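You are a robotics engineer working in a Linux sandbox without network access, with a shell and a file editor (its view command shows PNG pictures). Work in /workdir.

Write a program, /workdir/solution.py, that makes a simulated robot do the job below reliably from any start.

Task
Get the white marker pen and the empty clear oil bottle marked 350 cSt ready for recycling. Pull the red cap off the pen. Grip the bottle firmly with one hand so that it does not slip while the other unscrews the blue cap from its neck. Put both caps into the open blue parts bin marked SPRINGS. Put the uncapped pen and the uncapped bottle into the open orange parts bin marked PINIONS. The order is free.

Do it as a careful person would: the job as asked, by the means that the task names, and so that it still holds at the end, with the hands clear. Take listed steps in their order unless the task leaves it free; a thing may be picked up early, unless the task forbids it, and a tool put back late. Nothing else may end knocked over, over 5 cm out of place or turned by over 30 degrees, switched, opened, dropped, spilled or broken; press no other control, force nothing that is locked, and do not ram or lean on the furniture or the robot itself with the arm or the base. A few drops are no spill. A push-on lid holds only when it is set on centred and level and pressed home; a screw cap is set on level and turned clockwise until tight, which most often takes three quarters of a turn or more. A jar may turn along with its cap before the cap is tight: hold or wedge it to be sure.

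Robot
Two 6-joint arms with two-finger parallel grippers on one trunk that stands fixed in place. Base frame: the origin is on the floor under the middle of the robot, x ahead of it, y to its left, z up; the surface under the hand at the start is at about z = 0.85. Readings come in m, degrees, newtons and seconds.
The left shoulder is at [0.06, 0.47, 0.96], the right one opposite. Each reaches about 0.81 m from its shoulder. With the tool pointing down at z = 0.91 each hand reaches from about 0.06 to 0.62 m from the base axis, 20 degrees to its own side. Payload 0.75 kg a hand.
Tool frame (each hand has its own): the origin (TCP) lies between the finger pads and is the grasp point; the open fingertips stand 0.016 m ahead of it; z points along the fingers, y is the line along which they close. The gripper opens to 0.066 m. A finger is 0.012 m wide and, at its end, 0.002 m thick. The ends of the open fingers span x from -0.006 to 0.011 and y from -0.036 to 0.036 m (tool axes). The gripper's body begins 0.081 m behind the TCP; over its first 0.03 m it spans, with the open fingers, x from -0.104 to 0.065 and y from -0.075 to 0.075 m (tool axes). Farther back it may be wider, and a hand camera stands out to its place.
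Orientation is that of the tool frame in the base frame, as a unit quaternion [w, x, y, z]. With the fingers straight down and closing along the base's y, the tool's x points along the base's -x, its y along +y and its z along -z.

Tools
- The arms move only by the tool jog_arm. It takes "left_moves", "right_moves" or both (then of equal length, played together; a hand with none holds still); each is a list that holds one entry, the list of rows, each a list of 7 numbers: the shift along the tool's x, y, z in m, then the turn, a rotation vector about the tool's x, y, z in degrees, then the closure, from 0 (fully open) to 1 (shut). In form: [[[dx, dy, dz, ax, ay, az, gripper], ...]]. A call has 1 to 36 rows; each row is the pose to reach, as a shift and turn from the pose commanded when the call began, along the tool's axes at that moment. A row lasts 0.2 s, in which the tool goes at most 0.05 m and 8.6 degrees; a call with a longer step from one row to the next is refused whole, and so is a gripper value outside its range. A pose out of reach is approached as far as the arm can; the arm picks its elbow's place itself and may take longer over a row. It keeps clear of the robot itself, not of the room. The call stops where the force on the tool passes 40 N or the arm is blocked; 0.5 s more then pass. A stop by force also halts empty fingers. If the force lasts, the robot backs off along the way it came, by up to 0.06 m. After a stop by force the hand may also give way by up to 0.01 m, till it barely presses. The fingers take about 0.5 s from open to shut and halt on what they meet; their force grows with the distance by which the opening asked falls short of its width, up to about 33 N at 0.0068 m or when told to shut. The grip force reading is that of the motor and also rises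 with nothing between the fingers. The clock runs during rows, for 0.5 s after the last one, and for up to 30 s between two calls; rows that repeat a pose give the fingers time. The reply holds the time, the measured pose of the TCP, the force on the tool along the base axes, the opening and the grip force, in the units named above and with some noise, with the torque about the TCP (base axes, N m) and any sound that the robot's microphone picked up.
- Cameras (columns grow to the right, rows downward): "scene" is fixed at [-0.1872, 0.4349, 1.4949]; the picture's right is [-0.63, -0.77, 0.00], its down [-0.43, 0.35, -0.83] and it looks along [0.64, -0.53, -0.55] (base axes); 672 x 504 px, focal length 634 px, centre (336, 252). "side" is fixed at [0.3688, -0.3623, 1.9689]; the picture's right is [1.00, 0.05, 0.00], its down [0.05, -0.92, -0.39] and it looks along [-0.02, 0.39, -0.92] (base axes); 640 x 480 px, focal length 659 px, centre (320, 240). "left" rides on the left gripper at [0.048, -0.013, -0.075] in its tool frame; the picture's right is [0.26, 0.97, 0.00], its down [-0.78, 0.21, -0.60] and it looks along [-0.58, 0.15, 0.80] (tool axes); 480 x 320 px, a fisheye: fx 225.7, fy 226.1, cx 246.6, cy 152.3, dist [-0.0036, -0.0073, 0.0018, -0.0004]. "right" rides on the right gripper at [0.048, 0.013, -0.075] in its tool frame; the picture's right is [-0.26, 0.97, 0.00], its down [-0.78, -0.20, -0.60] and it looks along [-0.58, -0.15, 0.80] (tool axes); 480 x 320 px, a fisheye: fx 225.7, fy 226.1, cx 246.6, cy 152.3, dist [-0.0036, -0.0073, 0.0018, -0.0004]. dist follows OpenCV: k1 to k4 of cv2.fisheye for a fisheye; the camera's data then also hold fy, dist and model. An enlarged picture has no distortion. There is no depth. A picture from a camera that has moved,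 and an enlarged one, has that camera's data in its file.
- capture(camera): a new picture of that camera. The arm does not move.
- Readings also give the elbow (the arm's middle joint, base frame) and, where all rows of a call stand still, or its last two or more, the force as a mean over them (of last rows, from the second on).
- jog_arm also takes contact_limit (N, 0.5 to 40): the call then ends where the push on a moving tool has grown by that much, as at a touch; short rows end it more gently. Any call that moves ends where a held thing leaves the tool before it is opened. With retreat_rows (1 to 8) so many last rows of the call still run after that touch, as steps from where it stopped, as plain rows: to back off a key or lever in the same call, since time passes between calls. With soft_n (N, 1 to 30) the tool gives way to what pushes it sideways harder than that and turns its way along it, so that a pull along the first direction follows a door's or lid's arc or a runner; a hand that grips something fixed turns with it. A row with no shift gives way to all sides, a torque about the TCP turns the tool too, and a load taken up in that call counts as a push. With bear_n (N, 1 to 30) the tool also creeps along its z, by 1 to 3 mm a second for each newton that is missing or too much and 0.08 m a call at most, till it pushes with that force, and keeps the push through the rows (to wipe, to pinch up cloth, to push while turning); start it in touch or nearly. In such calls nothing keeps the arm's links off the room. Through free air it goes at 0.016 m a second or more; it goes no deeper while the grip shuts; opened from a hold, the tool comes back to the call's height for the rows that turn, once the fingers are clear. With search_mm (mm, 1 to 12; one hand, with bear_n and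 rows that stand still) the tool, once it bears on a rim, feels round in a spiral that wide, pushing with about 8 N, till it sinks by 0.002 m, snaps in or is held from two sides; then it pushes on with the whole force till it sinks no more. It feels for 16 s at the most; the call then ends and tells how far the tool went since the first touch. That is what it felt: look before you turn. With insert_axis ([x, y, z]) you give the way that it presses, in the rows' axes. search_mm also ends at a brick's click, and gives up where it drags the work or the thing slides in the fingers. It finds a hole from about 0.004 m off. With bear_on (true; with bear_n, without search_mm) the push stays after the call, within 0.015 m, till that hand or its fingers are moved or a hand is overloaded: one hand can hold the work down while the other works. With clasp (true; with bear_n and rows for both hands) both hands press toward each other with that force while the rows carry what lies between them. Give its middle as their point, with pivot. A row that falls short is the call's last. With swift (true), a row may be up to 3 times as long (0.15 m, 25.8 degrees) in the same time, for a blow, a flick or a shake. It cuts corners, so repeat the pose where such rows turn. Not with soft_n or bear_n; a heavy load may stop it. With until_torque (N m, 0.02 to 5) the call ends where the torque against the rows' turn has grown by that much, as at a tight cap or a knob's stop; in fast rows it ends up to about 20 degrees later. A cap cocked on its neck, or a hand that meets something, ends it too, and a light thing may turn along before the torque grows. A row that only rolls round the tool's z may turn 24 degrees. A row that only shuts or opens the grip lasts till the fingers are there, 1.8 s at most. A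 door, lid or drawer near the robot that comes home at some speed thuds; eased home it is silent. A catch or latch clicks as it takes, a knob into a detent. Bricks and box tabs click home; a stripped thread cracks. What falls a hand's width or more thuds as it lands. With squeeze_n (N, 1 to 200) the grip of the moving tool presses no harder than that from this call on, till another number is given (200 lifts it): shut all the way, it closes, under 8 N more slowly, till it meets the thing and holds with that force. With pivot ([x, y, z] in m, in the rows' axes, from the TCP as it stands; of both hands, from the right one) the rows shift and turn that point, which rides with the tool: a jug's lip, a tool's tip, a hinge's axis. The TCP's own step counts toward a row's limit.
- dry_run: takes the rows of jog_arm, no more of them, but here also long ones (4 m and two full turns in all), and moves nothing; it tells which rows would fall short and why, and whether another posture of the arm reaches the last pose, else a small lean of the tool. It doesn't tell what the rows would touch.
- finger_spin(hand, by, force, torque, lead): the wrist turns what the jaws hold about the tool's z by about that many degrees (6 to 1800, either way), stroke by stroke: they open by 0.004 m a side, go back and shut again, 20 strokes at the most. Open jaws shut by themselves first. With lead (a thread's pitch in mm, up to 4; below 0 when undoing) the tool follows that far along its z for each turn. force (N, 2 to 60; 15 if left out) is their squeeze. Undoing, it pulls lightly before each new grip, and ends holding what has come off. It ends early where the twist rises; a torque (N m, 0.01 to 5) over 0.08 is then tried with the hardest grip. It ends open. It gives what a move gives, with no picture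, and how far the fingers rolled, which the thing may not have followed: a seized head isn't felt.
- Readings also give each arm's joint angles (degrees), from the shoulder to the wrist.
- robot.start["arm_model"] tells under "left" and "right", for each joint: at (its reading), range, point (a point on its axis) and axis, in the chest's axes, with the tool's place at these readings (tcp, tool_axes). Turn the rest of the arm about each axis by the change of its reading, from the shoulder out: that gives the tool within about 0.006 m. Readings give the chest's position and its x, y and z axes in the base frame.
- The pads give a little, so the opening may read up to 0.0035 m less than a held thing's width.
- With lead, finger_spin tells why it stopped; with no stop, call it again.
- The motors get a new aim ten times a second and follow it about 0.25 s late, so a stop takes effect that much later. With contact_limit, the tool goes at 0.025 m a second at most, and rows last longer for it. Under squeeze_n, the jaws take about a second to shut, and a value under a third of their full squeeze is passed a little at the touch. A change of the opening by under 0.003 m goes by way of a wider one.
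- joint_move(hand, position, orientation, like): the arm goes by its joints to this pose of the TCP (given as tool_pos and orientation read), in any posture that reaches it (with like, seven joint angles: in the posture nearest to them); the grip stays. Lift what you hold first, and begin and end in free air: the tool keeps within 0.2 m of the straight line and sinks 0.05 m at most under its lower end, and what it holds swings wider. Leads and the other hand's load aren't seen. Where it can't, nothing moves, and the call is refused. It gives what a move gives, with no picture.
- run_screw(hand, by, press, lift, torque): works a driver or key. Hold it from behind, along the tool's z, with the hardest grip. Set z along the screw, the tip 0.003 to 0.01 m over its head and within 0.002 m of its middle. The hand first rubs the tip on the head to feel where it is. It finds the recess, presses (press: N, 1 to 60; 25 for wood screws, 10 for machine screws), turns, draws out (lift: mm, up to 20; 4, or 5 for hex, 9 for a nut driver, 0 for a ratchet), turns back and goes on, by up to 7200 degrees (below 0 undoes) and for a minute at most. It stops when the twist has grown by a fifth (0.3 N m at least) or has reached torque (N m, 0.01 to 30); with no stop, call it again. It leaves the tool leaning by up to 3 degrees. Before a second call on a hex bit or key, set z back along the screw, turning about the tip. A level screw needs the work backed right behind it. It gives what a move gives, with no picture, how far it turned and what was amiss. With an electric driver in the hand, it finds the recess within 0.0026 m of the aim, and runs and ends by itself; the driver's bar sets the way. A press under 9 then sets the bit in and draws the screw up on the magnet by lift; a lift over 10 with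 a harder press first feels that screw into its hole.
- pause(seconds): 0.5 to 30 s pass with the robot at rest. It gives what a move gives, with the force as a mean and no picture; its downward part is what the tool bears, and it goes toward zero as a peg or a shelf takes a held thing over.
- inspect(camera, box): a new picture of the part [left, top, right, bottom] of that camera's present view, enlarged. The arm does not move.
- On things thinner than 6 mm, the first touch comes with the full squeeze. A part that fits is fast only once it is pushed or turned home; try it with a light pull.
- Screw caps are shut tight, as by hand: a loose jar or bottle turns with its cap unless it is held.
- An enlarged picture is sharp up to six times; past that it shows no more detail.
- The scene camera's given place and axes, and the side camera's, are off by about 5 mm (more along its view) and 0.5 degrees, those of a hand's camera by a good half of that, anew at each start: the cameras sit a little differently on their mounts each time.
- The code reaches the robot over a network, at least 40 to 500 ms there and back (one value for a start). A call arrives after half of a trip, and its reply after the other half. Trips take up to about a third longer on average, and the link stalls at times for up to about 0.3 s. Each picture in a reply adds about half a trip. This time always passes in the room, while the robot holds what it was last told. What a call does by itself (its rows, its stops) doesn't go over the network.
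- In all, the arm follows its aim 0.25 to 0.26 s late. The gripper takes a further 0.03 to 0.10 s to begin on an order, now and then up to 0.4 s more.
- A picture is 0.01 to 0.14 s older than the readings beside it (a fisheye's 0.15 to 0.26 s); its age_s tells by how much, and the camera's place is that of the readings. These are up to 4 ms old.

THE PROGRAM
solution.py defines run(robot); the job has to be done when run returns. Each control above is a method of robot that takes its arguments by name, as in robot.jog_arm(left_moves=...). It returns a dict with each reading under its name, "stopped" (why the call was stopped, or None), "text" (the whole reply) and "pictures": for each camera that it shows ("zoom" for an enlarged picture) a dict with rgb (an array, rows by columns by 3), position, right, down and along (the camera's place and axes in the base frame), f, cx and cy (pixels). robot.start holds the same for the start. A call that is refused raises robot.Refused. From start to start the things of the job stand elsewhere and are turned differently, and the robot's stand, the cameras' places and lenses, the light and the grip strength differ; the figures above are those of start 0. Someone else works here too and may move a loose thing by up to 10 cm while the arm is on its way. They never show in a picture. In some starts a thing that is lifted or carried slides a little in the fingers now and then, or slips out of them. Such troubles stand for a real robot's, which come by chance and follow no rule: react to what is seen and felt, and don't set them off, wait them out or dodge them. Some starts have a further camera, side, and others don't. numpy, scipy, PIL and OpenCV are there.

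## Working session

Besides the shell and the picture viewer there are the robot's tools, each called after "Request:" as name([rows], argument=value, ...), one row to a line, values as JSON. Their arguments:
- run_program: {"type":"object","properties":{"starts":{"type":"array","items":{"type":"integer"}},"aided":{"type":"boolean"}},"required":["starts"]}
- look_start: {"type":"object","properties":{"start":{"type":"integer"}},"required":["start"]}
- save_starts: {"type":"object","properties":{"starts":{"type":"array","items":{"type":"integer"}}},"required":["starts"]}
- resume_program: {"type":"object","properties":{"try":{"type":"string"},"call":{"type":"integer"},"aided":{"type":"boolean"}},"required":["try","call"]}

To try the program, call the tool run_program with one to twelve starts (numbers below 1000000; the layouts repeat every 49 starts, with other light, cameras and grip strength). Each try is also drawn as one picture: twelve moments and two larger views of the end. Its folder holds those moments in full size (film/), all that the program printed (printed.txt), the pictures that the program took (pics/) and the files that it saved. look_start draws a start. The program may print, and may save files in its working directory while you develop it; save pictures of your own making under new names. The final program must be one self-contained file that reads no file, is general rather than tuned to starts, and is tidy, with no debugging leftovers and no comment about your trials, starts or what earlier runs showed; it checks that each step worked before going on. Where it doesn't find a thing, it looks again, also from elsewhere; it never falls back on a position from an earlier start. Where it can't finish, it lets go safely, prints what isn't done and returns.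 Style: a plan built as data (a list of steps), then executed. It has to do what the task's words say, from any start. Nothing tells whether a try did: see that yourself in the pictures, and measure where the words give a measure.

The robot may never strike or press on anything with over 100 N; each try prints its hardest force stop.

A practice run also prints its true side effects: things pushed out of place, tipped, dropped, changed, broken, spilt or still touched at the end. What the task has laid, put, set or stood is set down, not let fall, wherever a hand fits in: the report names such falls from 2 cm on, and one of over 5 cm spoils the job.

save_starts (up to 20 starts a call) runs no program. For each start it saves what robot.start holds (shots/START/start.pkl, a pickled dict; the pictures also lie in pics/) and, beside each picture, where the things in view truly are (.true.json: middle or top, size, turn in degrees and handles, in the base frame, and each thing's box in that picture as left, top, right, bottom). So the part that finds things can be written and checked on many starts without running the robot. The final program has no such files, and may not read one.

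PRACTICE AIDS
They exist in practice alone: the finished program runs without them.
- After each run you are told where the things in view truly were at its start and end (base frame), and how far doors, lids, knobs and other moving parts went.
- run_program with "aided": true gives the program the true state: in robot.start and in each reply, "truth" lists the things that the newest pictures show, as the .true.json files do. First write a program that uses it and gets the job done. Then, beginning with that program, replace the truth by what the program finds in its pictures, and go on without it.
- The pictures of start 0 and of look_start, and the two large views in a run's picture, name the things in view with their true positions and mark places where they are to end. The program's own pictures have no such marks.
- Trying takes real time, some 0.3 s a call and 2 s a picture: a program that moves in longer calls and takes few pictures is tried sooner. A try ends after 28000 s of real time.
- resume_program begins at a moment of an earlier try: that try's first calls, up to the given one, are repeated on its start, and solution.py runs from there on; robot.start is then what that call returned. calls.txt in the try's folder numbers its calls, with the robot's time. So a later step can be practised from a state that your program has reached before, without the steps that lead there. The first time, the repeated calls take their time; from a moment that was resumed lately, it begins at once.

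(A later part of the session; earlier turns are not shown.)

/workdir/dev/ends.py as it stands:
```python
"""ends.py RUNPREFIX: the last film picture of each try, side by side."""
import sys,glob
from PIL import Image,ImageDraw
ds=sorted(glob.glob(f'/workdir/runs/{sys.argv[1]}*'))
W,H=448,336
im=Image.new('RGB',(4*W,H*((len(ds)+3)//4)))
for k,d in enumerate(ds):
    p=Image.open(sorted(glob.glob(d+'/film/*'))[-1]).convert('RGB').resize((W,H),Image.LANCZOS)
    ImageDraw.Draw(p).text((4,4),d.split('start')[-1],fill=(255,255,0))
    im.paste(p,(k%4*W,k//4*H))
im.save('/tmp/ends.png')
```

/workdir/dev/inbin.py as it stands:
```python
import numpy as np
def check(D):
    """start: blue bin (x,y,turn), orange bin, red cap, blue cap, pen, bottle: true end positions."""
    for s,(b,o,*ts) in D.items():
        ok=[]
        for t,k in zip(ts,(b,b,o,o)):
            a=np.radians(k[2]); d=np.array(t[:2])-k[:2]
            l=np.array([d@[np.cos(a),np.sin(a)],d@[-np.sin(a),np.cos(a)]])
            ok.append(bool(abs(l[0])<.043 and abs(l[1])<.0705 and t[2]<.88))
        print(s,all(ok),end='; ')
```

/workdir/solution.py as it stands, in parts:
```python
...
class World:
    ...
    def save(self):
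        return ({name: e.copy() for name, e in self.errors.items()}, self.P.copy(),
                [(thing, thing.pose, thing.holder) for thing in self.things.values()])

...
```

View /tmp/ends.png

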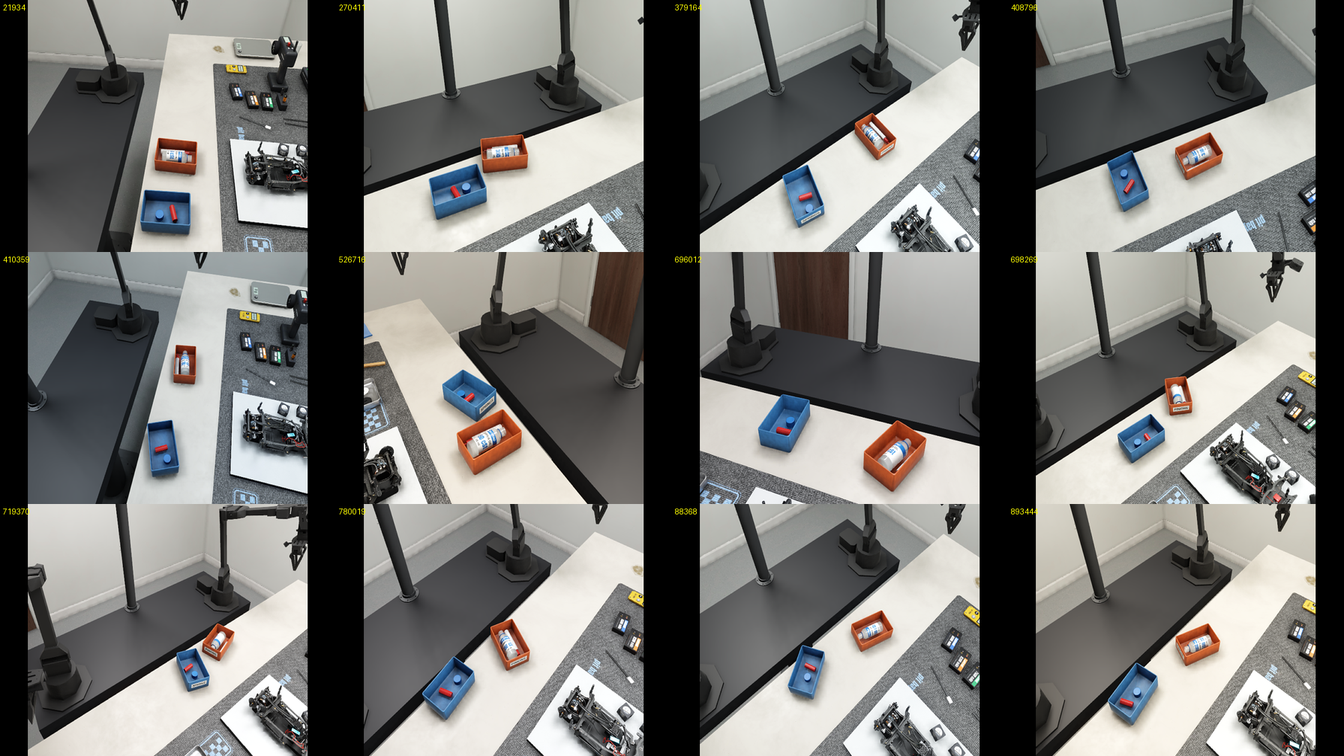

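Request:
run_program(starts=[251318,107474,58353,922239,250397,801097,276513,405865,268573,824179,528742,526050], aided=false)

```text
start 251318: the program ran to its end; ended at 213 s after 152 calls; force stops 0; side effects: none; picture: runs/034_start251318/film.png
truly, at the start (base frame, m): marker pen middle [0.46, -0.059, 0.858], turned 0.0 degrees; marker cap middle [0.46, -0.112, 0.859], turned 0.0 degrees; parts bin middle [0.337, -0.125, 0.875], turned 161.0 degrees; parts bin middle [0.407, 0.167, 0.875], turned -176.0 degrees; damper oil bottle middle [0.474, 0.295, 0.905], turned 134.0 degrees; oil bottle cap middle [0.474, 0.295, 0.955], turned 134.0 degrees; battery pack middle [0.6, 0.47, 0.862], turned -83.0 degrees; rear axle middle [0.599, 0.042, 0.904], turned to 0.0 degrees (shut 0.0, open 360.0); wheel hub middle [0.599, 0.004, 0.904], turned to 0.0 degrees (shut 0.0, open 360.0); cleaning swab middle [0.665, 0.302, 0.855], turned -22.0 degrees; pinion gear middle [0.621, 0.017, 0.907], turned to -0.0 degrees (shut 0.0, open 360.0); battery pack middle [0.668, 0.425, 0.862], turned -86.0 degrees; plus battery lead middle [0.703, 0.078, 0.914]; minus battery lead middle [0.701, 0.069, 0.903]; gear grease lid middle [0.742, 0.156, 0.884], turned -87.0 degrees; model car chassis middle [0.723, 0.05, 0.918], turned -90.0 degrees
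truly, at the end (base frame, m): marker pen middle [0.385, 0.164, 0.862], turned -173.0 degrees; marker cap middle [0.319, -0.153, 0.863], turned 92.0 degrees; parts bin middle [0.336, -0.127, 0.875], turned 161.0 degrees; parts bin middle [0.407, 0.166, 0.875], turned -176.0 degrees; damper oil bottle middle [0.41, 0.174, 0.872], turned 7.0 degrees; oil bottle cap middle [0.34, -0.106, 0.862], turned 162.0 degrees; lap timer reset key middle [0.608, 0.627, 0.866], slid to -0.0 (shut 0.0, open 0.001); lap timer start key middle [0.608, 0.653, 0.866], slid to -0.0 (shut 0.0, open 0.001); battery pack middle [0.6, 0.47, 0.862], turned -83.0 degrees; pocket lap timer middle [0.62, 0.64, 0.859], turned -90.0 degrees; dusting brush middle [0.588, -0.444, 0.858], turned -20.0 degrees; microfibre cloth middle [0.623, -0.737, 0.853], its own corners [[0.513, -0.644, 0.853], [0.528, -0.841, 0.853], [0.726, -0.826, 0.856], [0.711, -0.63, 0.853]], 100% lying open; battery pack middle [0.668, 0.425, 0.862], turned -86.0 degrees; spur gear middle [0.61, -0.304, 0.859], turned -90.0 degrees
truly, parts that move: rear axle turns from 0 (shut) to 360 (open) degrees: 0 at the start, 0 to 0 on the way, 0 at the end; wheel hub turns from 0 (shut) to 360 (open) degrees: 0 at the start, 0 to 0 on the way, 0 at the end; pinion gear turns from 0 (shut) to 360 (open) degrees: -0 at the start, -0 to -0 on the way, -0 at the end; lap timer reset key slides from 0 (shut) to 1 (open) mm: -0 at the start, -0 to -0 on the way, -0 at the end; lap timer start key slides from 0 (shut) to 1 (open) mm: -0 at the start, -0 to -0 on the way, -0 at the end; transmitter steering wheel turns from 0 (shut) to 35 (open) degrees: 0 at the start, 0 to 0 on the way, 0 at the end; transmitter power switch slides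 from 0 (shut) to 10 (open) mm: 0 at the start, 0 to 0 on the way, 0 at the end; tie rod turns from -15 (shut) to 15 (open) degrees: 0 at the start, 0 to 0 on the way, 0 at the end
Done: both caps are in the blue bin, the pen and the bottle in the orange bin.

start 107474: the program ran to its end; ended at 248 s after 158 calls; force stops 0; side effects: none; picture: runs/034_start107474/film.png
truly, at the start (base frame, m): marker pen middle [0.51, -0.059, 0.858], turned 0.0 degrees; marker cap middle [0.51, -0.112, 0.859], turned 0.0 degrees; parts bin middle [0.345, -0.1, 0.875], turned -125.0 degrees; parts bin middle [0.452, 0.126, 0.875], turned -91.0 degrees; damper oil bottle middle [0.477, 0.311, 0.905], turned -164.0 degrees; oil bottle cap middle [0.477, 0.311, 0.955], turned -164.0 degrees; microfibre cloth middle [0.673, -0.737, 0.853], its own corners [[0.563, -0.644, 0.853], [0.578, -0.84, 0.853], [0.776, -0.826, 0.856], [0.761, -0.63, 0.853]], 100% lying open; dusting brush middle [0.638, -0.444, 0.858], turned -20.0 degrees; sponge middle [0.75, -0.55, 0.869]; rear axle middle [0.649, 0.042, 0.904], turned to 0.0 degrees (shut 0.0, open 360.0); tools drawer middle [0.481, -0.55, 0.652], slid to 0.0 (shut 0.0, open 0.38)
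truly, at the end (base frame, m): marker pen middle [0.44, 0.148, 0.863], turned 95.0 degrees; marker cap middle [0.339, -0.096, 0.863], turned 153.0 degrees; parts bin middle [0.345, -0.1, 0.875], turned -125.0 degrees; parts bin middle [0.452, 0.126, 0.875], turned -91.0 degrees; damper oil bottle middle [0.45, 0.114, 0.873], turned 85.0 degrees; oil bottle cap middle [0.368, -0.117, 0.862], turned 127.0 degrees; lap timer reset key middle [0.658, 0.627, 0.866], slid to -0.0 (shut 0.0, open 0.001); lap timer start key middle [0.658, 0.653, 0.866], slid to -0.0 (shut 0.0, open 0.001); battery pack middle [0.65, 0.47, 0.862], turned -83.0 degrees; pocket lap timer middle [0.67, 0.64, 0.859], turned -90.0 degrees; dusting brush middle [0.638, -0.444, 0.858], turned -20.0 degrees; microfibre cloth middle [0.673, -0.737, 0.853], its own corners [[0.563, -0.644, 0.853], [0.578, -0.84, 0.853], [0.776, -0.826, 0.856], [0.761, -0.63, 0.853]], 100% lying open; sponge middle [0.75, -0.55, 0.869]
truly, parts that move: rear axle turns from 0 (shut) to 360 (open) degrees: 0 at the start, 0 to 0 on the way, 0 at the end; tools drawer slides from 0 (shut) to 380 (open) mm: 0 at the start, 0 to 0 on the way, 0 at the end; lap timer reset key slides from 0 (shut) to 1 (open) mm: -0 at the start, -0 to -0 on the way, -0 at the end; lap timer start key slides from 0 (shut) to 1 (open) mm: -0 at the start, -0 to -0 on the way, -0 at the end; kitchen scale tare button slides from 0 (shut) to 2 (open) mm: -0 at the start, -0 to -0 on the way, -0 at the end; wheel hub turns from 0 (shut) to 360 (open) degrees: 0 at the start, 0 to 0 on the way, 0 at the end; pinion gear turns from 0 (shut) to 360 (open) degrees: -0 at the start, -0 to -0 on the way, -0 at the end
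Done: both caps are in the blue bin, the pen and the bottle in the orange bin.

start 58353: the program ran to its end; ended at 245 s after 156 calls; force stops 0; side effects: none; picture: runs/034_start58353/film.png
truly, at the start (base frame, m): marker pen middle [0.51, -0.059, 0.858], turned 0.0 degrees; marker cap middle [0.51, -0.112, 0.859], turned 0.0 degrees; parts bin middle [0.375, -0.077, 0.875], turned 70.0 degrees; parts bin middle [0.425, 0.123, 0.875], turned -103.0 degrees; damper oil bottle middle [0.429, 0.299, 0.905], turned -19.0 degrees; oil bottle cap middle [0.429, 0.299, 0.955], turned -19.0 degrees; microfibre cloth middle [0.673, -0.737, 0.853], its own corners [[0.563, -0.644, 0.853], [0.578, -0.841, 0.853], [0.776, -0.827, 0.856], [0.761, -0.63, 0.853]], 100% lying open; dusting brush middle [0.638, -0.444, 0.858], turned -20.0 degrees; rear axle middle [0.649, 0.042, 0.904], turned to 0.0 degrees (shut 0.0, open 360.0); sponge middle [0.75, -0.55, 0.869]; wheel hub middle [0.649, 0.004, 0.904], turned to 0.0 degrees (shut 0.0, open 360.0); tools drawer middle [0.481, -0.55, 0.652], slid to 0.0 (shut 0.0, open 0.38)
truly, at the end (base frame, m): marker pen middle [0.429, 0.146, 0.863], turned 81.0 degrees; marker cap middle [0.371, -0.073, 0.863], turned 164.0 degrees; parts bin middle [0.376, -0.079, 0.875], turned 70.0 degrees; parts bin middle [0.425, 0.123, 0.875], turned -103.0 degrees; damper oil bottle middle [0.437, 0.111, 0.873], turned -94.0 degrees; oil bottle cap middle [0.408, -0.093, 0.862], turned -105.0 degrees; lap timer reset key middle [0.658, 0.627, 0.866], slid to -0.0 (shut 0.0, open 0.001); lap timer start key middle [0.658, 0.653, 0.866], slid to -0.0 (shut 0.0, open 0.001); battery pack middle [0.65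, 0.47, 0.862], turned -83.0 degrees; dusting brush middle [0.638, -0.444, 0.858], turned -20.0 degrees; pocket lap timer middle [0.67, 0.64, 0.859], turned -90.0 degrees; microfibre cloth middle [0.673, -0.737, 0.853], its own corners [[0.563, -0.644, 0.853], [0.578, -0.841, 0.853], [0.776, -0.827, 0.856], [0.761, -0.63, 0.853]], 100% lying open
truly, parts that move: rear axle turns from 0 (shut) to 360 (open) degrees: 0 at the start, 0 to 0 on the way, 0 at the end; wheel hub turns from 0 (shut) to 360 (open) degrees: 0 at the start, 0 to 0 on the way, 0 at the end; tools drawer slides from 0 (shut) to 380 (open) mm: 0 at the start, 0 to 0 on the way, 0 at the end; lap timer reset key slides from 0 (shut) to 1 (open) mm: -0 at the start, -0 to -0 on the way, -0 at the end; lap timer start key slides from 0 (shut) to 1 (open) mm: -0 at the start, -0 to -0 on the way, -0 at the end; pinion gear turns from 0 (shut) to 360 (open) degrees: -0 at the start, -0 to -0 on the way, -0 at the end; tie rod turns from -15 (shut) to 15 (open) degrees: 0 at the start, 0 to 0 on the way, 0 at the end
Done: both caps are in the blue bin, the pen and the bottle in the orange bin.

start 922239: the program ran to its end; ended at 207 s after 150 calls; force stops 0; side effects: none; picture: runs/034_start922239/film.png
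truly, at the start (base frame, m): marker pen middle [0.46, -0.059, 0.858], turned 0.0 degrees; marker cap middle [0.46, -0.112, 0.859], turned 0.0 degrees; parts bin middle [0.296, -0.173, 0.875], turned 87.0 degrees; parts bin middle [0.282, 0.171, 0.875], turned -175.0 degrees; damper oil bottle middle [0.42, 0.138, 0.905], turned 125.0 degrees; oil bottle cap middle [0.42, 0.138, 0.955], turned 125.0 degrees; rear axle middle [0.599, 0.042, 0.904], turned to 0.0 degrees (shut 0.0, open 360.0); wheel hub middle [0.599, 0.004, 0.904], turned to 0.0 degrees (shut 0.0, open 360.0); pinion gear middle [0.621, 0.017, 0.907], turned to -0.0 degrees (shut 0.0, open 360.0); spur gear middle [0.61, -0.254, 0.859], turned -90.0 degrees
truly, at the end (base frame, m): marker pen middle [0.249, 0.165, 0.863], turned -174.0 degrees; marker cap middle [0.323, -0.176, 0.863], turned -170.0 degrees; parts bin middle [0.29, -0.172, 0.875], turned 88.0 degrees; parts bin middle [0.28, 0.171, 0.875], turned -175.0 degrees; damper oil bottle middle [0.284, 0.169, 0.873], turned 7.0 degrees; oil bottle cap middle [0.286, -0.182, 0.862], turned 110.0 degrees; dusting brush middle [0.588, -0.444, 0.858], turned -20.0 degrees; battery pack middle [0.6, 0.47, 0.862], turned -83.0 degrees; microfibre cloth middle [0.623, -0.737, 0.853], its own corners [[0.513, -0.644, 0.853], [0.528, -0.841, 0.853], [0.726, -0.826, 0.856], [0.711, -0.63, 0.853]], 100% lying open; sponge middle [0.7, -0.55, 0.869]; battery pack middle [0.668, 0.425, 0.862], turned -86.0 degrees; spur gear middle [0.61, -0.304, 0.859], turned -90.0 degrees; hex driver middle [0.765, -0.484, 0.938], turned -90.0 degrees
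truly, parts that move: rear axle turns from 0 (shut) to 360 (open) degrees: 0 at the start, 0 to 0 on the way, 0 at the end; wheel hub turns from 0 (shut) to 360 (open) degrees: 0 at the start, 0 to 0 on the way, 0 at the end; pinion gear turns from 0 (shut) to 360 (open) degrees: -0 at the start, -0 to -0 on the way, -0 at the end; tie rod turns from -15 (shut) to 15 (open) degrees: 0 at the start, 0 to 0 on the way, 0 at the end
Done: both caps are in the blue bin, the pen and the bottle in the orange bin.

start 250397: the program ran to its end; ended at 236 s after 157 calls; force stops 0; side effects: none; picture: runs/034_start250397/film.png
truly, at the start (base frame, m): marker pen middle [0.46, -0.009, 0.858], turned 0.0 degrees; marker cap middle [0.46, -0.062, 0.859], turned 0.0 degrees; parts bin middle [0.313, -0.057, 0.875], turned 41.0 degrees; parts bin middle [0.326, 0.181, 0.875], turned -171.0 degrees; damper oil bottle middle [0.483, 0.138, 0.905], turned -98.0 degrees; oil bottle cap middle [0.481, 0.138, 0.956], turned -98.0 degrees; wheel hub middle [0.599, 0.054, 0.904], turned to 0.0 degrees (shut 0.0, open 360.0); rear axle middle [0.599, 0.092, 0.904], turned to 0.0 degrees (shut 0.0, open 360.0); pinion gear middle [0.621, 0.067, 0.907], turned to -0.0 degrees (shut 0.0, open 360.0); spur gear middle [0.61, -0.204, 0.859], turned -90.0 degrees; parts tray middle [0.61, -0.23, 0.863], turned -90.0 degrees; spur gear middle [0.61, -0.254, 0.859], turned -90.0 degrees
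truly, at the end (base frame, m): marker pen middle [0.293, 0.172, 0.862], turned 4.0 degrees; marker cap middle [0.332, -0.075, 0.863], turned -77.0 degrees; parts bin middle [0.314, -0.059, 0.875], turned 41.0 degrees; parts bin middle [0.326, 0.179, 0.875], turned -171.0 degrees; damper oil bottle middle [0.323, 0.181, 0.872], turned 4.0 degrees; oil bottle cap middle [0.284, -0.049, 0.862], turned -162.0 degrees; battery pack middle [0.6, 0.52, 0.862], turned -83.0 degrees; pocket lap timer middle [0.62, 0.69, 0.859], turned -90.0 degrees; microfibre cloth middle [0.623, -0.687, 0.853], its own corners [[0.513, -0.594, 0.853], [0.528, -0.79, 0.853], [0.726, -0.776, 0.856], [0.711, -0.58, 0.853]], 100% lying open; dusting brush middle [0.588, -0.394, 0.858], turned -20.0 degrees; battery pack middle [0.668, 0.475, 0.862], turned -86.0 degrees; transmitter steering wheel middle [0.767, 0.63, 1.005], turned to 0.0 degrees (shut 0.0, open 35.0); sponge middle [0.7, -0.5, 0.869]
truly, parts that move: wheel hub turns from 0 (shut) to 360 (open) degrees: 0 at the start, 0 to 0 on the way, 0 at the end; rear axle turns from 0 (shut) to 360 (open) degrees: 0 at the start, 0 to 0 on the way, 0 at the end; pinion gear turns from 0 (shut) to 360 (open) degrees: -0 at the start, -0 to -0 on the way, -0 at the end; tie rod turns from -15 (shut) to 15 (open) degrees: 0 at the start, 0 to 0 on the way, 0 at the end; steering knuckle turns from -8 (shut) to 95 (open) degrees: 0 at the start, 0 to 0 on the way, 0 at the end; tie rod turns from -15 (shut) to 15 (open) degrees: 0 at the start, 0 to 0 on the way, 0 at the end; tie rod turns from -15 (shut) to 15 (open) degrees: -0 at the start, -0 to -0 on the way, -0 at the end; transmitter steering wheel turns from 0 (shut) to 35 (open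) degrees: 0 at the start, 0 to 0 on the way, 0 at the end
Done: both caps are in the blue bin, the pen and the bottle in the orange bin.

start 801097: the program ran to its end; ended at 214 s after 150 calls; force stops 0; side effects: none; picture: runs/034_start801097/film.png
truly, at the start (base frame, m): marker pen middle [0.46, -0.059, 0.858], turned 0.0 degrees; marker cap middle [0.46, -0.112, 0.859], turned 0.0 degrees; parts bin middle [0.336, -0.134, 0.875], turned -170.0 degrees; parts bin middle [0.368, 0.111, 0.875], turned 170.0 degrees; damper oil bottle middle [0.469, 0.288, 0.905], turned 94.0 degrees; oil bottle cap middle [0.469, 0.288, 0.955], turned 94.0 degrees; wheel hub middle [0.599, 0.004, 0.904], turned to 0.0 degrees (shut 0.0, open 360.0); rear axle middle [0.599, 0.042, 0.904], turned to 0.0 degrees (shut 0.0, open 360.0); pinion gear middle [0.621, 0.017, 0.907], turned to -0.0 degrees (shut 0.0, open 360.0); battery pack middle [0.6, 0.47, 0.862], turned -83.0 degrees; cleaning swab middle [0.665, 0.302, 0.855], turned -22.0 degrees; plus battery plug middle [0.672, 0.085, 0.913], turned -69.0 degrees; battery pack middle [0.668, 0.425, 0.862], turned -86.0 degrees; plus battery lead middle [0.703, 0.078, 0.914]; minus battery lead middle [0.701, 0.069, 0.903]; spur gear middle [0.61, -0.254, 0.859], turned -90.0 degrees
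truly, at the end (base frame, m): marker pen middle [0.4, 0.103, 0.863], turned 170.0 degrees; marker cap middle [0.334, -0.143, 0.863], turned 112.0 degrees; parts bin middle [0.336, -0.134, 0.875], turned -170.0 degrees; parts bin middle [0.365, 0.112, 0.875], turned 170.0 degrees; damper oil bottle middle [0.372, 0.117, 0.873], turned 170.0 degrees; oil bottle cap middle [0.324, -0.099, 0.862], turned 41.0 degrees; lap timer reset key middle [0.608, 0.627, 0.866], slid to -0.0 (shut 0.0, open 0.001); battery pack middle [0.6, 0.47, 0.862], turned -83.0 degrees; pocket lap timer middle [0.62, 0.64, 0.859], turned -90.0 degrees; dusting brush middle [0.588, -0.444, 0.858], turned -20.0 degrees; microfibre cloth middle [0.623, -0.737, 0.853], its own corners [[0.513, -0.644, 0.853], [0.528, -0.841, 0.853], [0.726, -0.826, 0.856], [0.711, -0.63, 0.853]], 100% lying open; battery pack middle [0.668, 0.425, 0.862], turned -86.0 degrees; kitchen scale tare button middle [0.654, 0.785, 0.869], slid to -0.0 (shut 0.0, open 0.002); spur gear middle [0.61, -0.304, 0.859], turned -90.0 degrees
truly, parts that move: wheel hub turns from 0 (shut) to 360 (open) degrees: 0 at the start, 0 to 0 on the way, 0 at the end; rear axle turns from 0 (shut) to 360 (open) degrees: 0 at the start, 0 to 0 on the way, 0 at the end; pinion gear turns from 0 (shut) to 360 (open) degrees: -0 at the start, -0 to -0 on the way, -0 at the end; lap timer reset key slides from 0 (shut) to 1 (open) mm: -0 at the start, -0 to -0 on the way, -0 at the end; transmitter steering wheel turns from 0 (shut) to 35 (open) degrees: 0 at the start, 0 to 0 on the way, 0 at the end; kitchen scale tare button slides from 0 (shut) to 2 (open) mm: -0 at the start, -0 to -0 on the way, -0 at the end; transmitter power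 switch slides from 0 (shut) to 10 (open) mm: 0 at the start, 0 to 0 on the way, 0 at the end
Done: both caps are in the blue bin, the pen and the bottle in the orange bin.

start 276513: the program ran to its end; ended at 301 s after 161 calls; force stops 0; side effects: none; picture: runs/034_start276513/film.png
truly, at the start (base frame, m): marker pen middle [0.51, -0.059, 0.858], turned 0.0 degrees; marker cap middle [0.51, -0.112, 0.859], turned 0.0 degrees; parts bin middle [0.397, -0.125, 0.875], turned -80.0 degrees; parts bin middle [0.389, 0.038, 0.875], turned 83.0 degrees; damper oil bottle middle [0.445, 0.246, 0.905], turned -77.0 degrees; oil bottle cap middle [0.445, 0.246, 0.955], turned -77.0 degrees; microfibre cloth middle [0.673, -0.737, 0.853], its own corners [[0.563, -0.644, 0.853], [0.578, -0.84, 0.853], [0.776, -0.826, 0.856], [0.761, -0.63, 0.853]], 100% lying open; rear axle middle [0.649, 0.042, 0.904], turned to 0.0 degrees (shut 0.0, open 360.0); wheel hub middle [0.649, 0.004, 0.904], turned to 0.0 degrees (shut 0.0, open 360.0); dusting brush middle [0.638, -0.444, 0.858], turned -20.0 degrees; pinion gear middle [0.671, 0.017, 0.907], turned to -0.0 degrees (shut 0.0, open 360.0)
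truly, at the end (base frame, m): marker pen middle [0.381, 0.002, 0.863], turned -98.0 degrees; marker cap middle [0.392, -0.139, 0.863], turned -180.0 degrees; parts bin middle [0.394, -0.126, 0.875], turned -80.0 degrees; parts bin middle [0.39, 0.037, 0.875], turned 83.0 degrees; damper oil bottle middle [0.387, 0.042, 0.873], turned 76.0 degrees; oil bottle cap middle [0.43, -0.11, 0.862], turned -25.0 degrees; battery pack middle [0.65, 0.47, 0.862], turned -83.0 degrees; pocket lap timer middle [0.67, 0.64, 0.859], turned -90.0 degrees; dusting brush middle [0.638, -0.444, 0.858], turned -20.0 degrees; microfibre cloth middle [0.673, -0.737, 0.853], its own corners [[0.563, -0.644, 0.853], [0.578, -0.84, 0.853], [0.776, -0.826, 0.856], [0.761, -0.63, 0.853]], 100% lying open; sponge middle [0.75, -0.55, 0.869]
truly, parts that move: rear axle turns from 0 (shut) to 360 (open) degrees: 0 at the start, 0 to 0 on the way, 0 at the end; wheel hub turns from 0 (shut) to 360 (open) degrees: 0 at the start, 0 to 0 on the way, 0 at the end; pinion gear turns from 0 (shut) to 360 (open) degrees: -0 at the start, -0 to -0 on the way, -0 at the end; tie rod turns from -15 (shut) to 15 (open) degrees: 0 at the start, 0 to 0 on the way, 0 at the end
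Done: both caps are in the blue bin, the pen and the bottle in the orange bin.

start 405865: the program ran to its end; ended at 271 s after 149 calls; force stops 0; side effects: none; picture: runs/034_start405865/film.png
truly, at the start (base frame, m): marker pen middle [0.46, -0.109, 0.858], turned 0.0 degrees; marker cap middle [0.46, -0.162, 0.859], turned 0.0 degrees; parts bin middle [0.293, -0.123, 0.875], turned -11.0 degrees; parts bin middle [0.324, 0.128, 0.875], turned -57.0 degrees; damper oil bottle middle [0.475, 0.14, 0.905], turned -88.0 degrees; oil bottle cap middle [0.475, 0.14, 0.955], turned -88.0 degrees; wheel hub middle [0.599, -0.046, 0.904], turned to 0.0 degrees (shut 0.0, open 360.0); rear axle middle [0.599, -0.008, 0.904], turned to 0.0 degrees (shut 0.0, open 360.0); pinion gear middle [0.621, -0.033, 0.907], turned to -0.0 degrees (shut 0.0, open 360.0)
truly, at the end (base frame, m): marker pen middle [0.318, 0.146, 0.862], turned -60.0 degrees; marker cap middle [0.293, -0.101, 0.863], turned 72.0 degrees; parts bin middle [0.293, -0.123, 0.875], turned -11.0 degrees; parts bin middle [0.324, 0.131, 0.875], turned -59.0 degrees; damper oil bottle middle [0.321, 0.112, 0.873], turned 117.0 degrees; oil bottle cap middle [0.287, -0.135, 0.862], turned 105.0 degrees; lap timer start key middle [0.608, 0.603, 0.866], slid to -0.0 (shut 0.0, open 0.001); lap timer reset key middle [0.608, 0.577, 0.866], slid to -0.0 (shut 0.0, open 0.001); dusting brush middle [0.588, -0.494, 0.858], turned -20.0 degrees; pocket lap timer middle [0.62, 0.59, 0.859], turned -90.0 degrees; battery pack middle [0.6, 0.42, 0.862], turned -83.0 degrees; kitchen scale tare button middle [0.654, 0.735, 0.869], slid to -0.0 (shut 0.0, open 0.002); sponge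 middle [0.7, -0.6, 0.869]; microfibre cloth middle [0.623, -0.787, 0.853], its own corners [[0.513, -0.694, 0.853], [0.528, -0.891, 0.853], [0.725, -0.876, 0.856], [0.711, -0.68, 0.853]], 100% lying open; transmitter steering wheel middle [0.767, 0.53, 1.005], turned to 0.0 degrees (shut 0.0, open 35.0); spur gear middle [0.61, -0.354, 0.859], turned -90.0 degrees
truly, parts that move: wheel hub turns from 0 (shut) to 360 (open) degrees: 0 at the start, 0 to 0 on the way, 0 at the end; rear axle turns from 0 (shut) to 360 (open) degrees: 0 at the start, 0 to 0 on the way, 0 at the end; pinion gear turns from 0 (shut) to 360 (open) degrees: -0 at the start, -0 to -0 on the way, -0 at the end; lap timer start key slides from 0 (shut) to 1 (open) mm: -0 at the start, -0 to -0 on the way, -0 at the end; lap timer reset key slides from 0 (shut) to 1 (open) mm: -0 at the start, -0 to -0 on the way, -0 at the end; kitchen scale tare button slides from 0 (shut) to 2 (open) mm: -0 at the start, -0 to -0 on the way, -0 at the end; transmitter steering wheel turns from 0 (shut) to 35 (open) degrees: 0 at the start, 0 to 0 on the way, 0 at the end
Done: both caps are in the blue bin, the pen and the bottle in the orange bin.

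start 268573: the program ran to its end; ended at 219 s after 150 calls; force stops 0; side effects: none; picture: runs/034_start268573/film.png
truly, at the start (base frame, m): marker pen middle [0.46, -0.009, 0.858], turned 0.0 degrees; marker cap middle [0.46, -0.062, 0.859], turned 0.0 degrees; parts bin middle [0.342, -0.042, 0.875], turned -111.0 degrees; parts bin middle [0.297, 0.17, 0.875], turned 12.0 degrees; damper oil bottle middle [0.384, 0.312, 0.905], turned -33.0 degrees; oil bottle cap middle [0.384, 0.312, 0.955], turned -33.0 degrees; rear axle middle [0.599, 0.092, 0.904], turned to 0.0 degrees (shut 0.0, open 360.0); cleaning swab middle [0.665, 0.352, 0.855], turned -22.0 degrees; battery pack middle [0.6, 0.52, 0.862], turned -83.0 degrees; wheel hub middle [0.599, 0.054, 0.904], turned to 0.0 degrees (shut 0.0, open 360.0); plus battery plug middle [0.672, 0.135, 0.913], turned -69.0 degrees; battery pack middle [0.668, 0.475, 0.862], turned -86.0 degrees; pinion gear middle [0.621, 0.067, 0.907], turned to -0.0 degrees (shut 0.0, open 360.0); plus battery lead middle [0.703, 0.128, 0.914]; minus battery lead middle [0.701, 0.119, 0.903]; gear grease lid middle [0.742, 0.206, 0.884], turned -87.0 degrees
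truly, at the end (base frame, m): marker pen middle [0.268, 0.169, 0.863], turned 5.0 degrees; marker cap middle [0.346, -0.048, 0.863], turned 177.0 degrees; parts bin middle [0.342, -0.042, 0.875], turned -111.0 degrees; parts bin middle [0.301, 0.169, 0.875], turned 12.0 degrees; damper oil bottle middle [0.295, 0.169, 0.873], turned 6.0 degrees; oil bottle cap middle [0.317, -0.029, 0.862], turned -73.0 degrees; battery pack middle [0.6, 0.52, 0.862], turned -83.0 degrees; microfibre cloth middle [0.623, -0.687, 0.853], its own corners [[0.513, -0.594, 0.853], [0.528, -0.79, 0.853], [0.726, -0.776, 0.856], [0.711, -0.58, 0.853]], 100% lying open; dusting brush middle [0.588, -0.394, 0.858], turned -20.0 degrees; sponge middle [0.7, -0.5, 0.869]
truly, parts that move: rear axle turns from 0 (shut) to 360 (open) degrees: 0 at the start, 0 to 0 on the way, 0 at the end; wheel hub turns from 0 (shut) to 360 (open) degrees: 0 at the start, 0 to 0 on the way, 0 at the end; pinion gear turns from 0 (shut) to 360 (open) degrees: -0 at the start, -0 to -0 on the way, -0 at the end; transmitter power switch slides from 0 (shut) to 10 (open) mm: 0 at the start, 0 to 0 on the way, 0 at the end
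Done: both caps are in the blue bin, the pen and the bottle in the orange bin.

start 824179: the program ran to its end; ended at 212 s after 151 calls; force stops 0; side effects: none; picture: runs/034_start824179/film.png
truly, at the start (base frame, m): marker pen middle [0.46, -0.109, 0.858], turned 0.0 degrees; marker cap middle [0.46, -0.162, 0.859], turned 0.0 degrees; parts bin middle [0.326, -0.178, 0.875], turned 80.0 degrees; parts bin middle [0.35, 0.048, 0.875], turned 94.0 degrees; damper oil bottle middle [0.418, 0.206, 0.905], turned 0.0 degrees; oil bottle cap middle [0.418, 0.206, 0.955], turned 0.0 degrees; wheel hub middle [0.599, -0.046, 0.904], turned to 0.0 degrees (shut 0.0, open 360.0); rear axle middle [0.599, -0.008, 0.904], turned to 0.0 degrees (shut 0.0, open 360.0); pinion gear middle [0.621, -0.033, 0.907], turned to -0.0 degrees (shut 0.0, open 360.0); plus battery plug middle [0.672, 0.035, 0.913], turned -69.0 degrees; cleaning swab middle [0.665, 0.252, 0.855], turned -22.0 degrees; battery pack middle [0.6, 0.42, 0.862], turned -83.0 degrees
truly, at the end (base frame, m): marker pen middle [0.357, 0.023, 0.862], turned -80.0 degrees; marker cap middle [0.335, -0.179, 0.863], turned -176.0 degrees; parts bin middle [0.33, -0.177, 0.875], turned 80.0 degrees; parts bin middle [0.349, 0.049, 0.875], turned 93.0 degrees; damper oil bottle middle [0.345, 0.045, 0.872], turned 100.0 degrees; oil bottle cap middle [0.289, -0.18, 0.862], turned -166.0 degrees; lap timer reset key middle [0.608, 0.577, 0.866], slid to -0.0 (shut 0.0, open 0.001); lap timer start key middle [0.608, 0.603, 0.866], slid to -0.0 (shut 0.0, open 0.001); dusting brush middle [0.588, -0.494, 0.858], turned -20.0 degrees; pocket lap timer middle [0.62, 0.59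, 0.859], turned -90.0 degrees; battery pack middle [0.6, 0.42, 0.862], turned -83.0 degrees; sponge middle [0.7, -0.6, 0.869]; spur gear middle [0.61, -0.354, 0.859], turned -90.0 degrees; microfibre cloth middle [0.623, -0.787, 0.853], its own corners [[0.513, -0.694, 0.853], [0.528, -0.89, 0.853], [0.726, -0.876, 0.856], [0.711, -0.68, 0.853]], 100% lying open; parts tray middle [0.61, -0.33, 0.863], turned -90.0 degrees; battery pack middle [0.668, 0.375, 0.862], turned -86.0 degrees
truly, parts that move: wheel hub turns from 0 (shut) to 360 (open) degrees: 0 at the start, 0 to 0 on the way, 0 at the end; rear axle turns from 0 (shut) to 360 (open) degrees: 0 at the start, 0 to 0 on the way, 0 at the end; pinion gear turns from 0 (shut) to 360 (open) degrees: -0 at the start, -0 to -0 on the way, -0 at the end; lap timer reset key slides from 0 (shut) to 1 (open) mm: -0 at the start, -0 to -0 on the way, -0 at the end; lap timer start key slides from 0 (shut) to 1 (open) mm: -0 at the start, -0 to -0 on the way, -0 at the end; transmitter steering wheel turns from 0 (shut) to 35 (open) degrees: 0 at the start, 0 to 0 on the way, 0 at the end; tie rod turns from -15 (shut) to 15 (open) degrees: 0 at the start, 0 to 0 on the way, 0 at the end
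Done: both caps are in the blue bin, the pen and the bottle in the orange bin.

start 528742: the program ran to its end; ended at 236 s after 152 calls; force stops 0; side effects: none; picture: runs/034_start528742/film.png
truly, at the start (base frame, m): marker pen middle [0.46, -0.109, 0.858], turned 0.0 degrees; marker cap middle [0.46, -0.162, 0.859], turned 0.0 degrees; parts bin middle [0.283, -0.249, 0.875], turned 24.0 degrees; parts bin middle [0.374, 0.024, 0.875], turned -80.0 degrees; damper oil bottle middle [0.329, 0.151, 0.905], turned -101.0 degrees; oil bottle cap middle [0.329, 0.151, 0.955], turned -101.0 degrees; rear axle middle [0.599, -0.008, 0.904], turned to 0.0 degrees (shut 0.0, open 360.0); wheel hub middle [0.599, -0.046, 0.904], turned to 0.0 degrees (shut 0.0, open 360.0); pinion gear middle [0.621, -0.033, 0.907], turned to -0.0 degrees (shut 0.0, open 360.0)
truly, at the end (base frame, m): marker pen middle [0.38, 0.005, 0.862], turned 100.0 degrees; marker cap middle [0.3, -0.284, 0.863], turned -93.0 degrees; parts bin middle [0.282, -0.251, 0.875], turned 24.0 degrees; parts bin middle [0.373, 0.028, 0.875], turned -79.0 degrees; damper oil bottle middle [0.379, 0.031, 0.872], turned -82.0 degrees; oil bottle cap middle [0.285, -0.239, 0.862], turned -129.0 degrees; dusting brush middle [0.588, -0.494, 0.858], turned -20.0 degrees; lap timer reset key middle [0.608, 0.577, 0.866], slid to -0.0 (shut 0.0, open 0.001); lap timer start key middle [0.608, 0.603, 0.866], slid to -0.0 (shut 0.0, open 0.001); pocket lap timer middle [0.62, 0.59, 0.859], turned -90.0 degrees; battery pack middle [0.6, 0.42, 0.862], turned -83.0 degrees; kitchen scale tare button middle [0.654, 0.735, 0.869], slid to -0.0 (shut 0.0, open 0.002); microfibre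 cloth middle [0.623, -0.787, 0.853], its own corners [[0.513, -0.694, 0.853], [0.528, -0.891, 0.853], [0.725, -0.876, 0.856], [0.711, -0.68, 0.853]], 100% lying open; spur gear middle [0.61, -0.354, 0.859], turned -90.0 degrees; transmitter steering wheel middle [0.767, 0.53, 1.005], turned to 0.0 degrees (shut 0.0, open 35.0); parts tray middle [0.61, -0.33, 0.863], turned -90.0 degrees
truly, parts that move: rear axle turns from 0 (shut) to 360 (open) degrees: 0 at the start, 0 to 0 on the way, 0 at the end; wheel hub turns from 0 (shut) to 360 (open) degrees: 0 at the start, 0 to 0 on the way, 0 at the end; pinion gear turns from 0 (shut) to 360 (open) degrees: -0 at the start, -0 to -0 on the way, -0 at the end; lap timer reset key slides from 0 (shut) to 1 (open) mm: -0 at the start, -0 to -0 on the way, -0 at the end; lap timer start key slides from 0 (shut) to 1 (open) mm: -0 at the start, -0 to -0 on the way, -0 at the end; kitchen scale tare button slides from 0 (shut) to 2 (open) mm: -0 at the start, -0 to -0 on the way, -0 at the end; transmitter steering wheel turns from 0 (shut) to 35 (open) degrees: 0 at the start, 0 to 0 on the way, 0 at the end
Done: both caps are in the blue bin, the pen and the bottle in the orange bin.

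start 526050: the program ran to its end; ended at 192 s after 149 calls; force stops 0; side effects: none; picture: runs/034_start526050/film.png
truly, at the start (base frame, m): marker pen middle [0.46, -0.009, 0.858], turned 0.0 degrees; marker cap middle [0.46, -0.062, 0.859], turned 0.0 degrees; parts bin middle [0.347, -0.142, 0.875], turned -150.0 degrees; parts bin middle [0.285, 0.063, 0.875], turned -157.0 degrees; damper oil bottle middle [0.402, 0.24, 0.905], turned 150.0 degrees; oil bottle cap middle [0.402, 0.24, 0.955], turned 150.0 degrees; rear axle middle [0.599, 0.092, 0.904], turned to 0.0 degrees (shut 0.0, open 360.0); wheel hub middle [0.599, 0.054, 0.904], turned to 0.0 degrees (shut 0.0, open 360.0); pinion gear middle [0.621, 0.067, 0.907], turned to -0.0 degrees (shut 0.0, open 360.0); spur gear middle [0.61, -0.204, 0.859], turned -90.0 degrees; cleaning swab middle [0.665, 0.352, 0.855], turned -22.0 degrees; plus battery lead middle [0.703, 0.128, 0.914]; parts tray middle [0.61, -0.23, 0.863], turned -90.0 degrees; minus battery lead middle [0.701, 0.119, 0.903]; battery pack middle [0.6, 0.52, 0.862], turned -83.0 degrees; car stand middle [0.69, 0.106, 0.877], turned -90.0 degrees
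truly, at the end (base frame, m): marker pen middle [0.308, 0.082, 0.862], turned 30.0 degrees; marker cap middle [0.356, -0.168, 0.863], turned 134.0 degrees; parts bin middle [0.347, -0.143, 0.875], turned -149.0 degrees; parts bin middle [0.285, 0.064, 0.875], turned -157.0 degrees; damper oil bottle middle [0.279, 0.068, 0.873], turned -155.0 degrees; oil bottle cap middle [0.329, -0.136, 0.862], turned 107.0 degrees; battery pack middle [0.6, 0.52, 0.862], turned -83.0 degrees; lap timer reset key middle [0.608, 0.677, 0.866], slid to -0.0 (shut 0.0, open 0.001); lap timer start key middle [0.608, 0.703, 0.866], slid to -0.0 (shut 0.0, open 0.001); microfibre cloth middle [0.623, -0.687, 0.853], its own corners [[0.513, -0.594, 0.853], [0.528, -0.79, 0.853], [0.726, -0.776, 0.856], [0.711, -0.58, 0.853]], 100% lying open; pocket lap timer middle [0.62, 0.69, 0.859], turned -90.0 degrees; dusting brush middle [0.588, -0.394, 0.858], turned -20.0 degrees; battery pack middle [0.668, 0.475, 0.862], turned -86.0 degrees; sponge middle [0.7, -0.5, 0.869]
truly, parts that move: rear axle turns from 0 (shut) to 360 (open) degrees: 0 at the start, 0 to 0 on the way, 0 at the end; wheel hub turns from 0 (shut) to 360 (open) degrees: 0 at the start, 0 to 0 on the way, 0 at the end; pinion gear turns from 0 (shut) to 360 (open) degrees: -0 at the start, -0 to -0 on the way, -0 at the end; lap timer reset key slides from 0 (shut) to 1 (open) mm: -0 at the start, -0 to -0 on the way, -0 at the end; lap timer start key slides from 0 (shut) to 1 (open) mm: -0 at the start, -0 to -0 on the way, -0 at the end; transmitter steering wheel turns from 0 (shut) to 35 (open) degrees: 0 at the start, 0 to 0 on the way, 0 at the end
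Done: both caps are in the blue bin, the pen and the bottle in the orange bin.
```

Request:
run_program(starts=[641697], aided=false)

```text
start 641697: the program ran to its end; ended at 247 s after 154 calls; force stops 0; side effects: none; picture: runs/035_start641697/film.png
truly, at the start (base frame, m): marker pen middle [0.46, -0.059, 0.858], turned 0.0 degrees; marker cap middle [0.46, -0.112, 0.859], turned 0.0 degrees; parts bin middle [0.346, 0.004, 0.875], turned 139.0 degrees; parts bin middle [0.288, 0.198, 0.875], turned 1.0 degrees; damper oil bottle middle [0.374, 0.222, 0.905], turned -70.0 degrees; oil bottle cap middle [0.374, 0.222, 0.955], turned -70.0 degrees; wheel hub middle [0.599, 0.004, 0.904], turned to 0.0 degrees (shut 0.0, open 360.0); rear axle middle [0.599, 0.042, 0.904], turned to 0.0 degrees (shut 0.0, open 360.0); pinion gear middle [0.621, 0.017, 0.907], turned to -0.0 degrees (shut 0.0, open 360.0); spur gear middle [0.61, -0.254, 0.859], turned -90.0 degrees; parts tray middle [0.61, -0.28, 0.863], turned -90.0 degrees
truly, at the end (base frame, m): marker pen middle [0.259, 0.194, 0.863], turned -175.0 degrees; marker cap middle [0.357, 0.01, 0.862], turned -115.0 degrees; parts bin middle [0.346, 0.004, 0.875], turned 139.0 degrees; parts bin middle [0.288, 0.198, 0.875], turned 1.0 degrees; damper oil bottle middle [0.292, 0.201, 0.873], turned -2.0 degrees; oil bottle cap middle [0.327, -0.013, 0.862], turned -150.0 degrees; lap timer reset key middle [0.608, 0.627, 0.866], slid to -0.0 (shut 0.0, open 0.001); lap timer start key middle [0.608, 0.653, 0.866], slid to -0.0 (shut 0.0, open 0.001); battery pack middle [0.6, 0.47, 0.862], turned -83.0 degrees; pocket lap timer middle [0.62, 0.64, 0.859], turned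 -90.0 degrees; dusting brush middle [0.588, -0.444, 0.858], turned -20.0 degrees; microfibre cloth middle [0.623, -0.737, 0.853], its own corners [[0.513, -0.644, 0.853], [0.528, -0.84, 0.853], [0.726, -0.826, 0.856], [0.711, -0.63, 0.853]], 100% lying open; sponge middle [0.7, -0.55, 0.869]; battery pack middle [0.668, 0.425, 0.862], turned -86.0 degrees; spur gear middle [0.61, -0.304, 0.859], turned -90.0 degrees
truly, parts that move: wheel hub turns from 0 (shut) to 360 (open) degrees: 0 at the start, 0 to 0 on the way, 0 at the end; rear axle turns from 0 (shut) to 360 (open) degrees: 0 at the start, 0 to 0 on the way, 0 at the end; pinion gear turns from 0 (shut) to 360 (open) degrees: -0 at the start, -0 to -0 on the way, -0 at the end; lap timer reset key slides from 0 (shut) to 1 (open) mm: -0 at the start, -0 to -0 on the way, -0 at the end; lap timer start key slides from 0 (shut) to 1 (open) mm: -0 at the start, -0 to -0 on the way, -0 at the end; transmitter steering wheel turns from 0 (shut) to 35 (open) degrees: 0 at the start, 0 to 0 on the way, 0 at the end
Done: both caps are in the blue bin, the pen and the bottle in the orange bin.
```

```bash
cd /workdir && python3 dev/ends.py '03[45]' && python3 - <<'E'
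import sys,glob; sys.path.insert(0,'/workdir/dev')
from inbin import check
check({251318:((.336,-.127,161),(.407,.166,-176),(.319,-.153,.863),(.34,-.106,.862),(.385,.164,.862),(.41,.174,.872)),
107474:((.345,-.1,-125),(.452,.126,-91),(.339,-.096,.863),(.368,-.117,.862),(.44,.148,.863),(.45,.114,.873)),
58353:((.376,-.079,70),(.425,.123,-103),(.371,-.073,.863),(.408,-.093,.862),(.429,.146,.863),(.437,.111,.873)),
922239:((.29,-.172,88),(.28,.171,-175),(.323,-.176,.863),(.286,-.182,.862),(.249,.165,.863),(.284,.169,.873)),
250397:((.314,-.059,41),(.326,.179,-171),(.332,-.075,.863),(.284,-.049,.862),(.293,.172,.862),(.323,.181,.872)),
801097:((.336,-.134,-170),(.365,.112,170),(.334,-.143,.863),(.324,-.099,.862),(.4,.103,.863),(.372,.117,.873)),
276513:((.394,-.126,-80),(.39,.037,83),(.392,-.139,.863),(.43,-.11,.862),(.381,.002,.863),(.387,.042,.873)),
405865:((.293,-.123,-11),(.324,.131,-59),(.293,-.101,.863),(.287,-.135,.862),(.318,.146,.862),(.321,.112,.873)),
268573:((.342,-.042,-111),(.301,.169,12),(.346,-.048,.863),(.317,-.029,.862),(.268,.169,.863),(.295,.169,.873)),
824179:((.33,-.177,80),(.349,.049,93),(.335,-.179,.863),(.289,-.18,.862),(.357,.023,.862),(.345,.045,.872)),
528742:((.282,-.251,24),(.373,.028,-79),(.3,-.284,.863),(.285,-.239,.862),(.38,.005,.862),(.379,.031,.872)),
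526050:((.347,-.143,-149),(.285,.064,-157),(.356,-.168,.863),(.329,-.136,.862),(.308,.082,.862),(.279,.068,.873)),
641697:((.346,.004,139),(.288,.198,1),(.357,.01,.862),(.327,-.013,.862),(.259,.194,.863),(.292,.201,.873))})
from PIL import Image
im=Image.open('/tmp/ends.png'); im.resize((1344,1008),Image.LANCZOS).save('/tmp/ends.png')
ds=glob.glob('/workdir/runs/03[1-5]_*')
print('\ntries',len(ds),'with side camera',sum(bool(glob.glob(d+'/pics/000_side.png')) for d in ds))
E
cat runs/03[1-5]_*/printed.txt | sort | uniq -c; cmp solution.py runs/035_start641697/solution.py && cmp solution.py /tmp/final_030.py && echo "solution.py is the file that was tried"
```

```text
251318 True; 107474 True; 58353 True; 922239 True; 250397 True; 801097 True; 276513 True; 405865 True; 268573 True; 824179 True; 528742 True; 526050 True; 641697 True; 
tries 49 with side camera 49
     49 Done: both caps are in the blue bin, the pen and the bottle in the orange bin.
      1 The blue cap was laid in its bin, but the last pictures do not show it.
      1 uncap pen: the way to the pen is not free
solution.py is the file that was tried
```

View /tmp/ends.png

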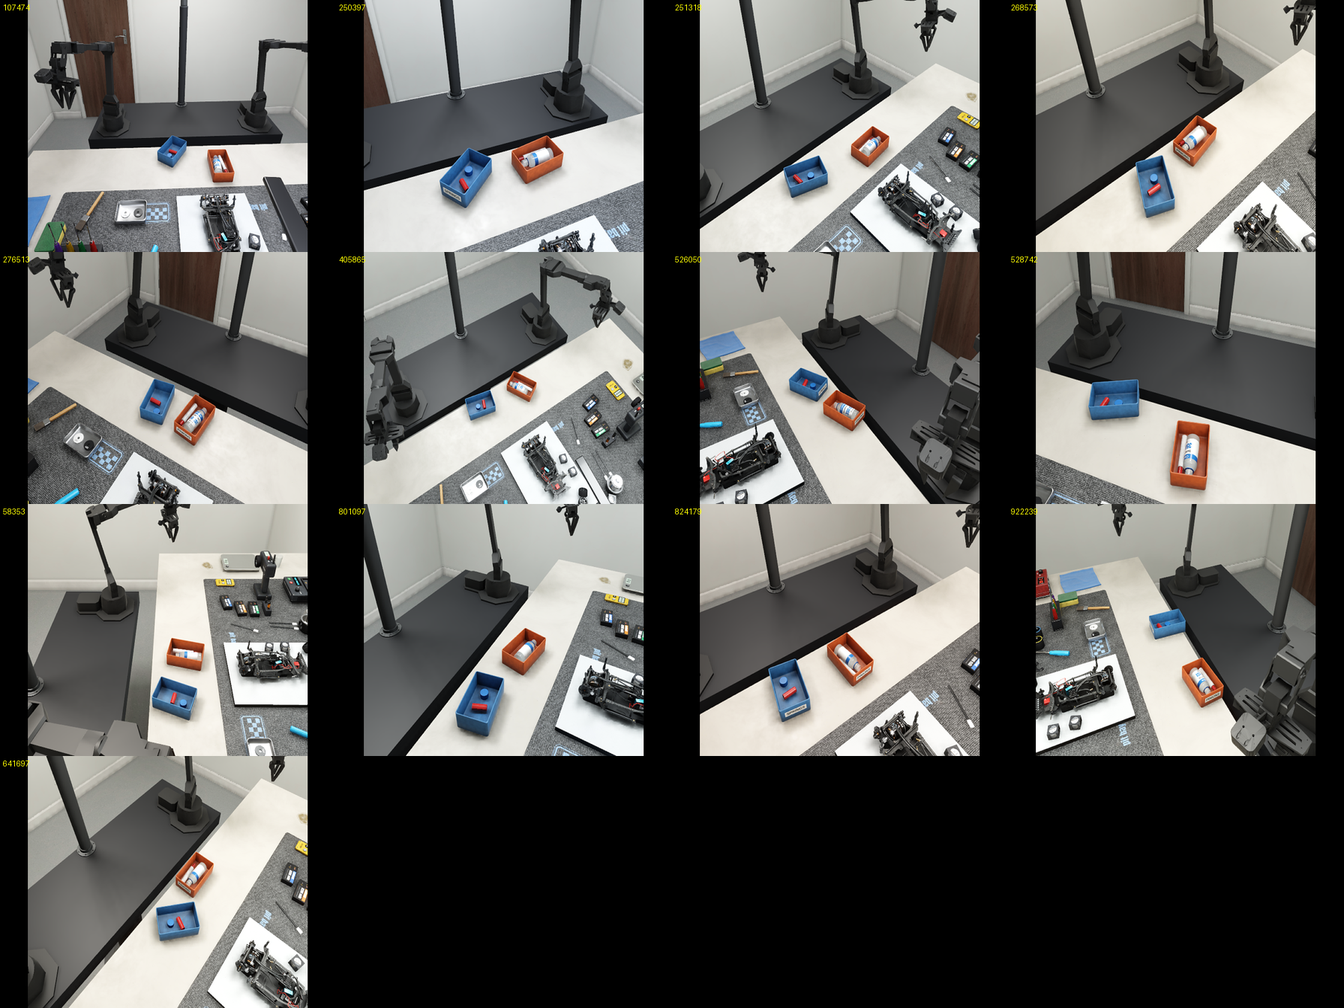

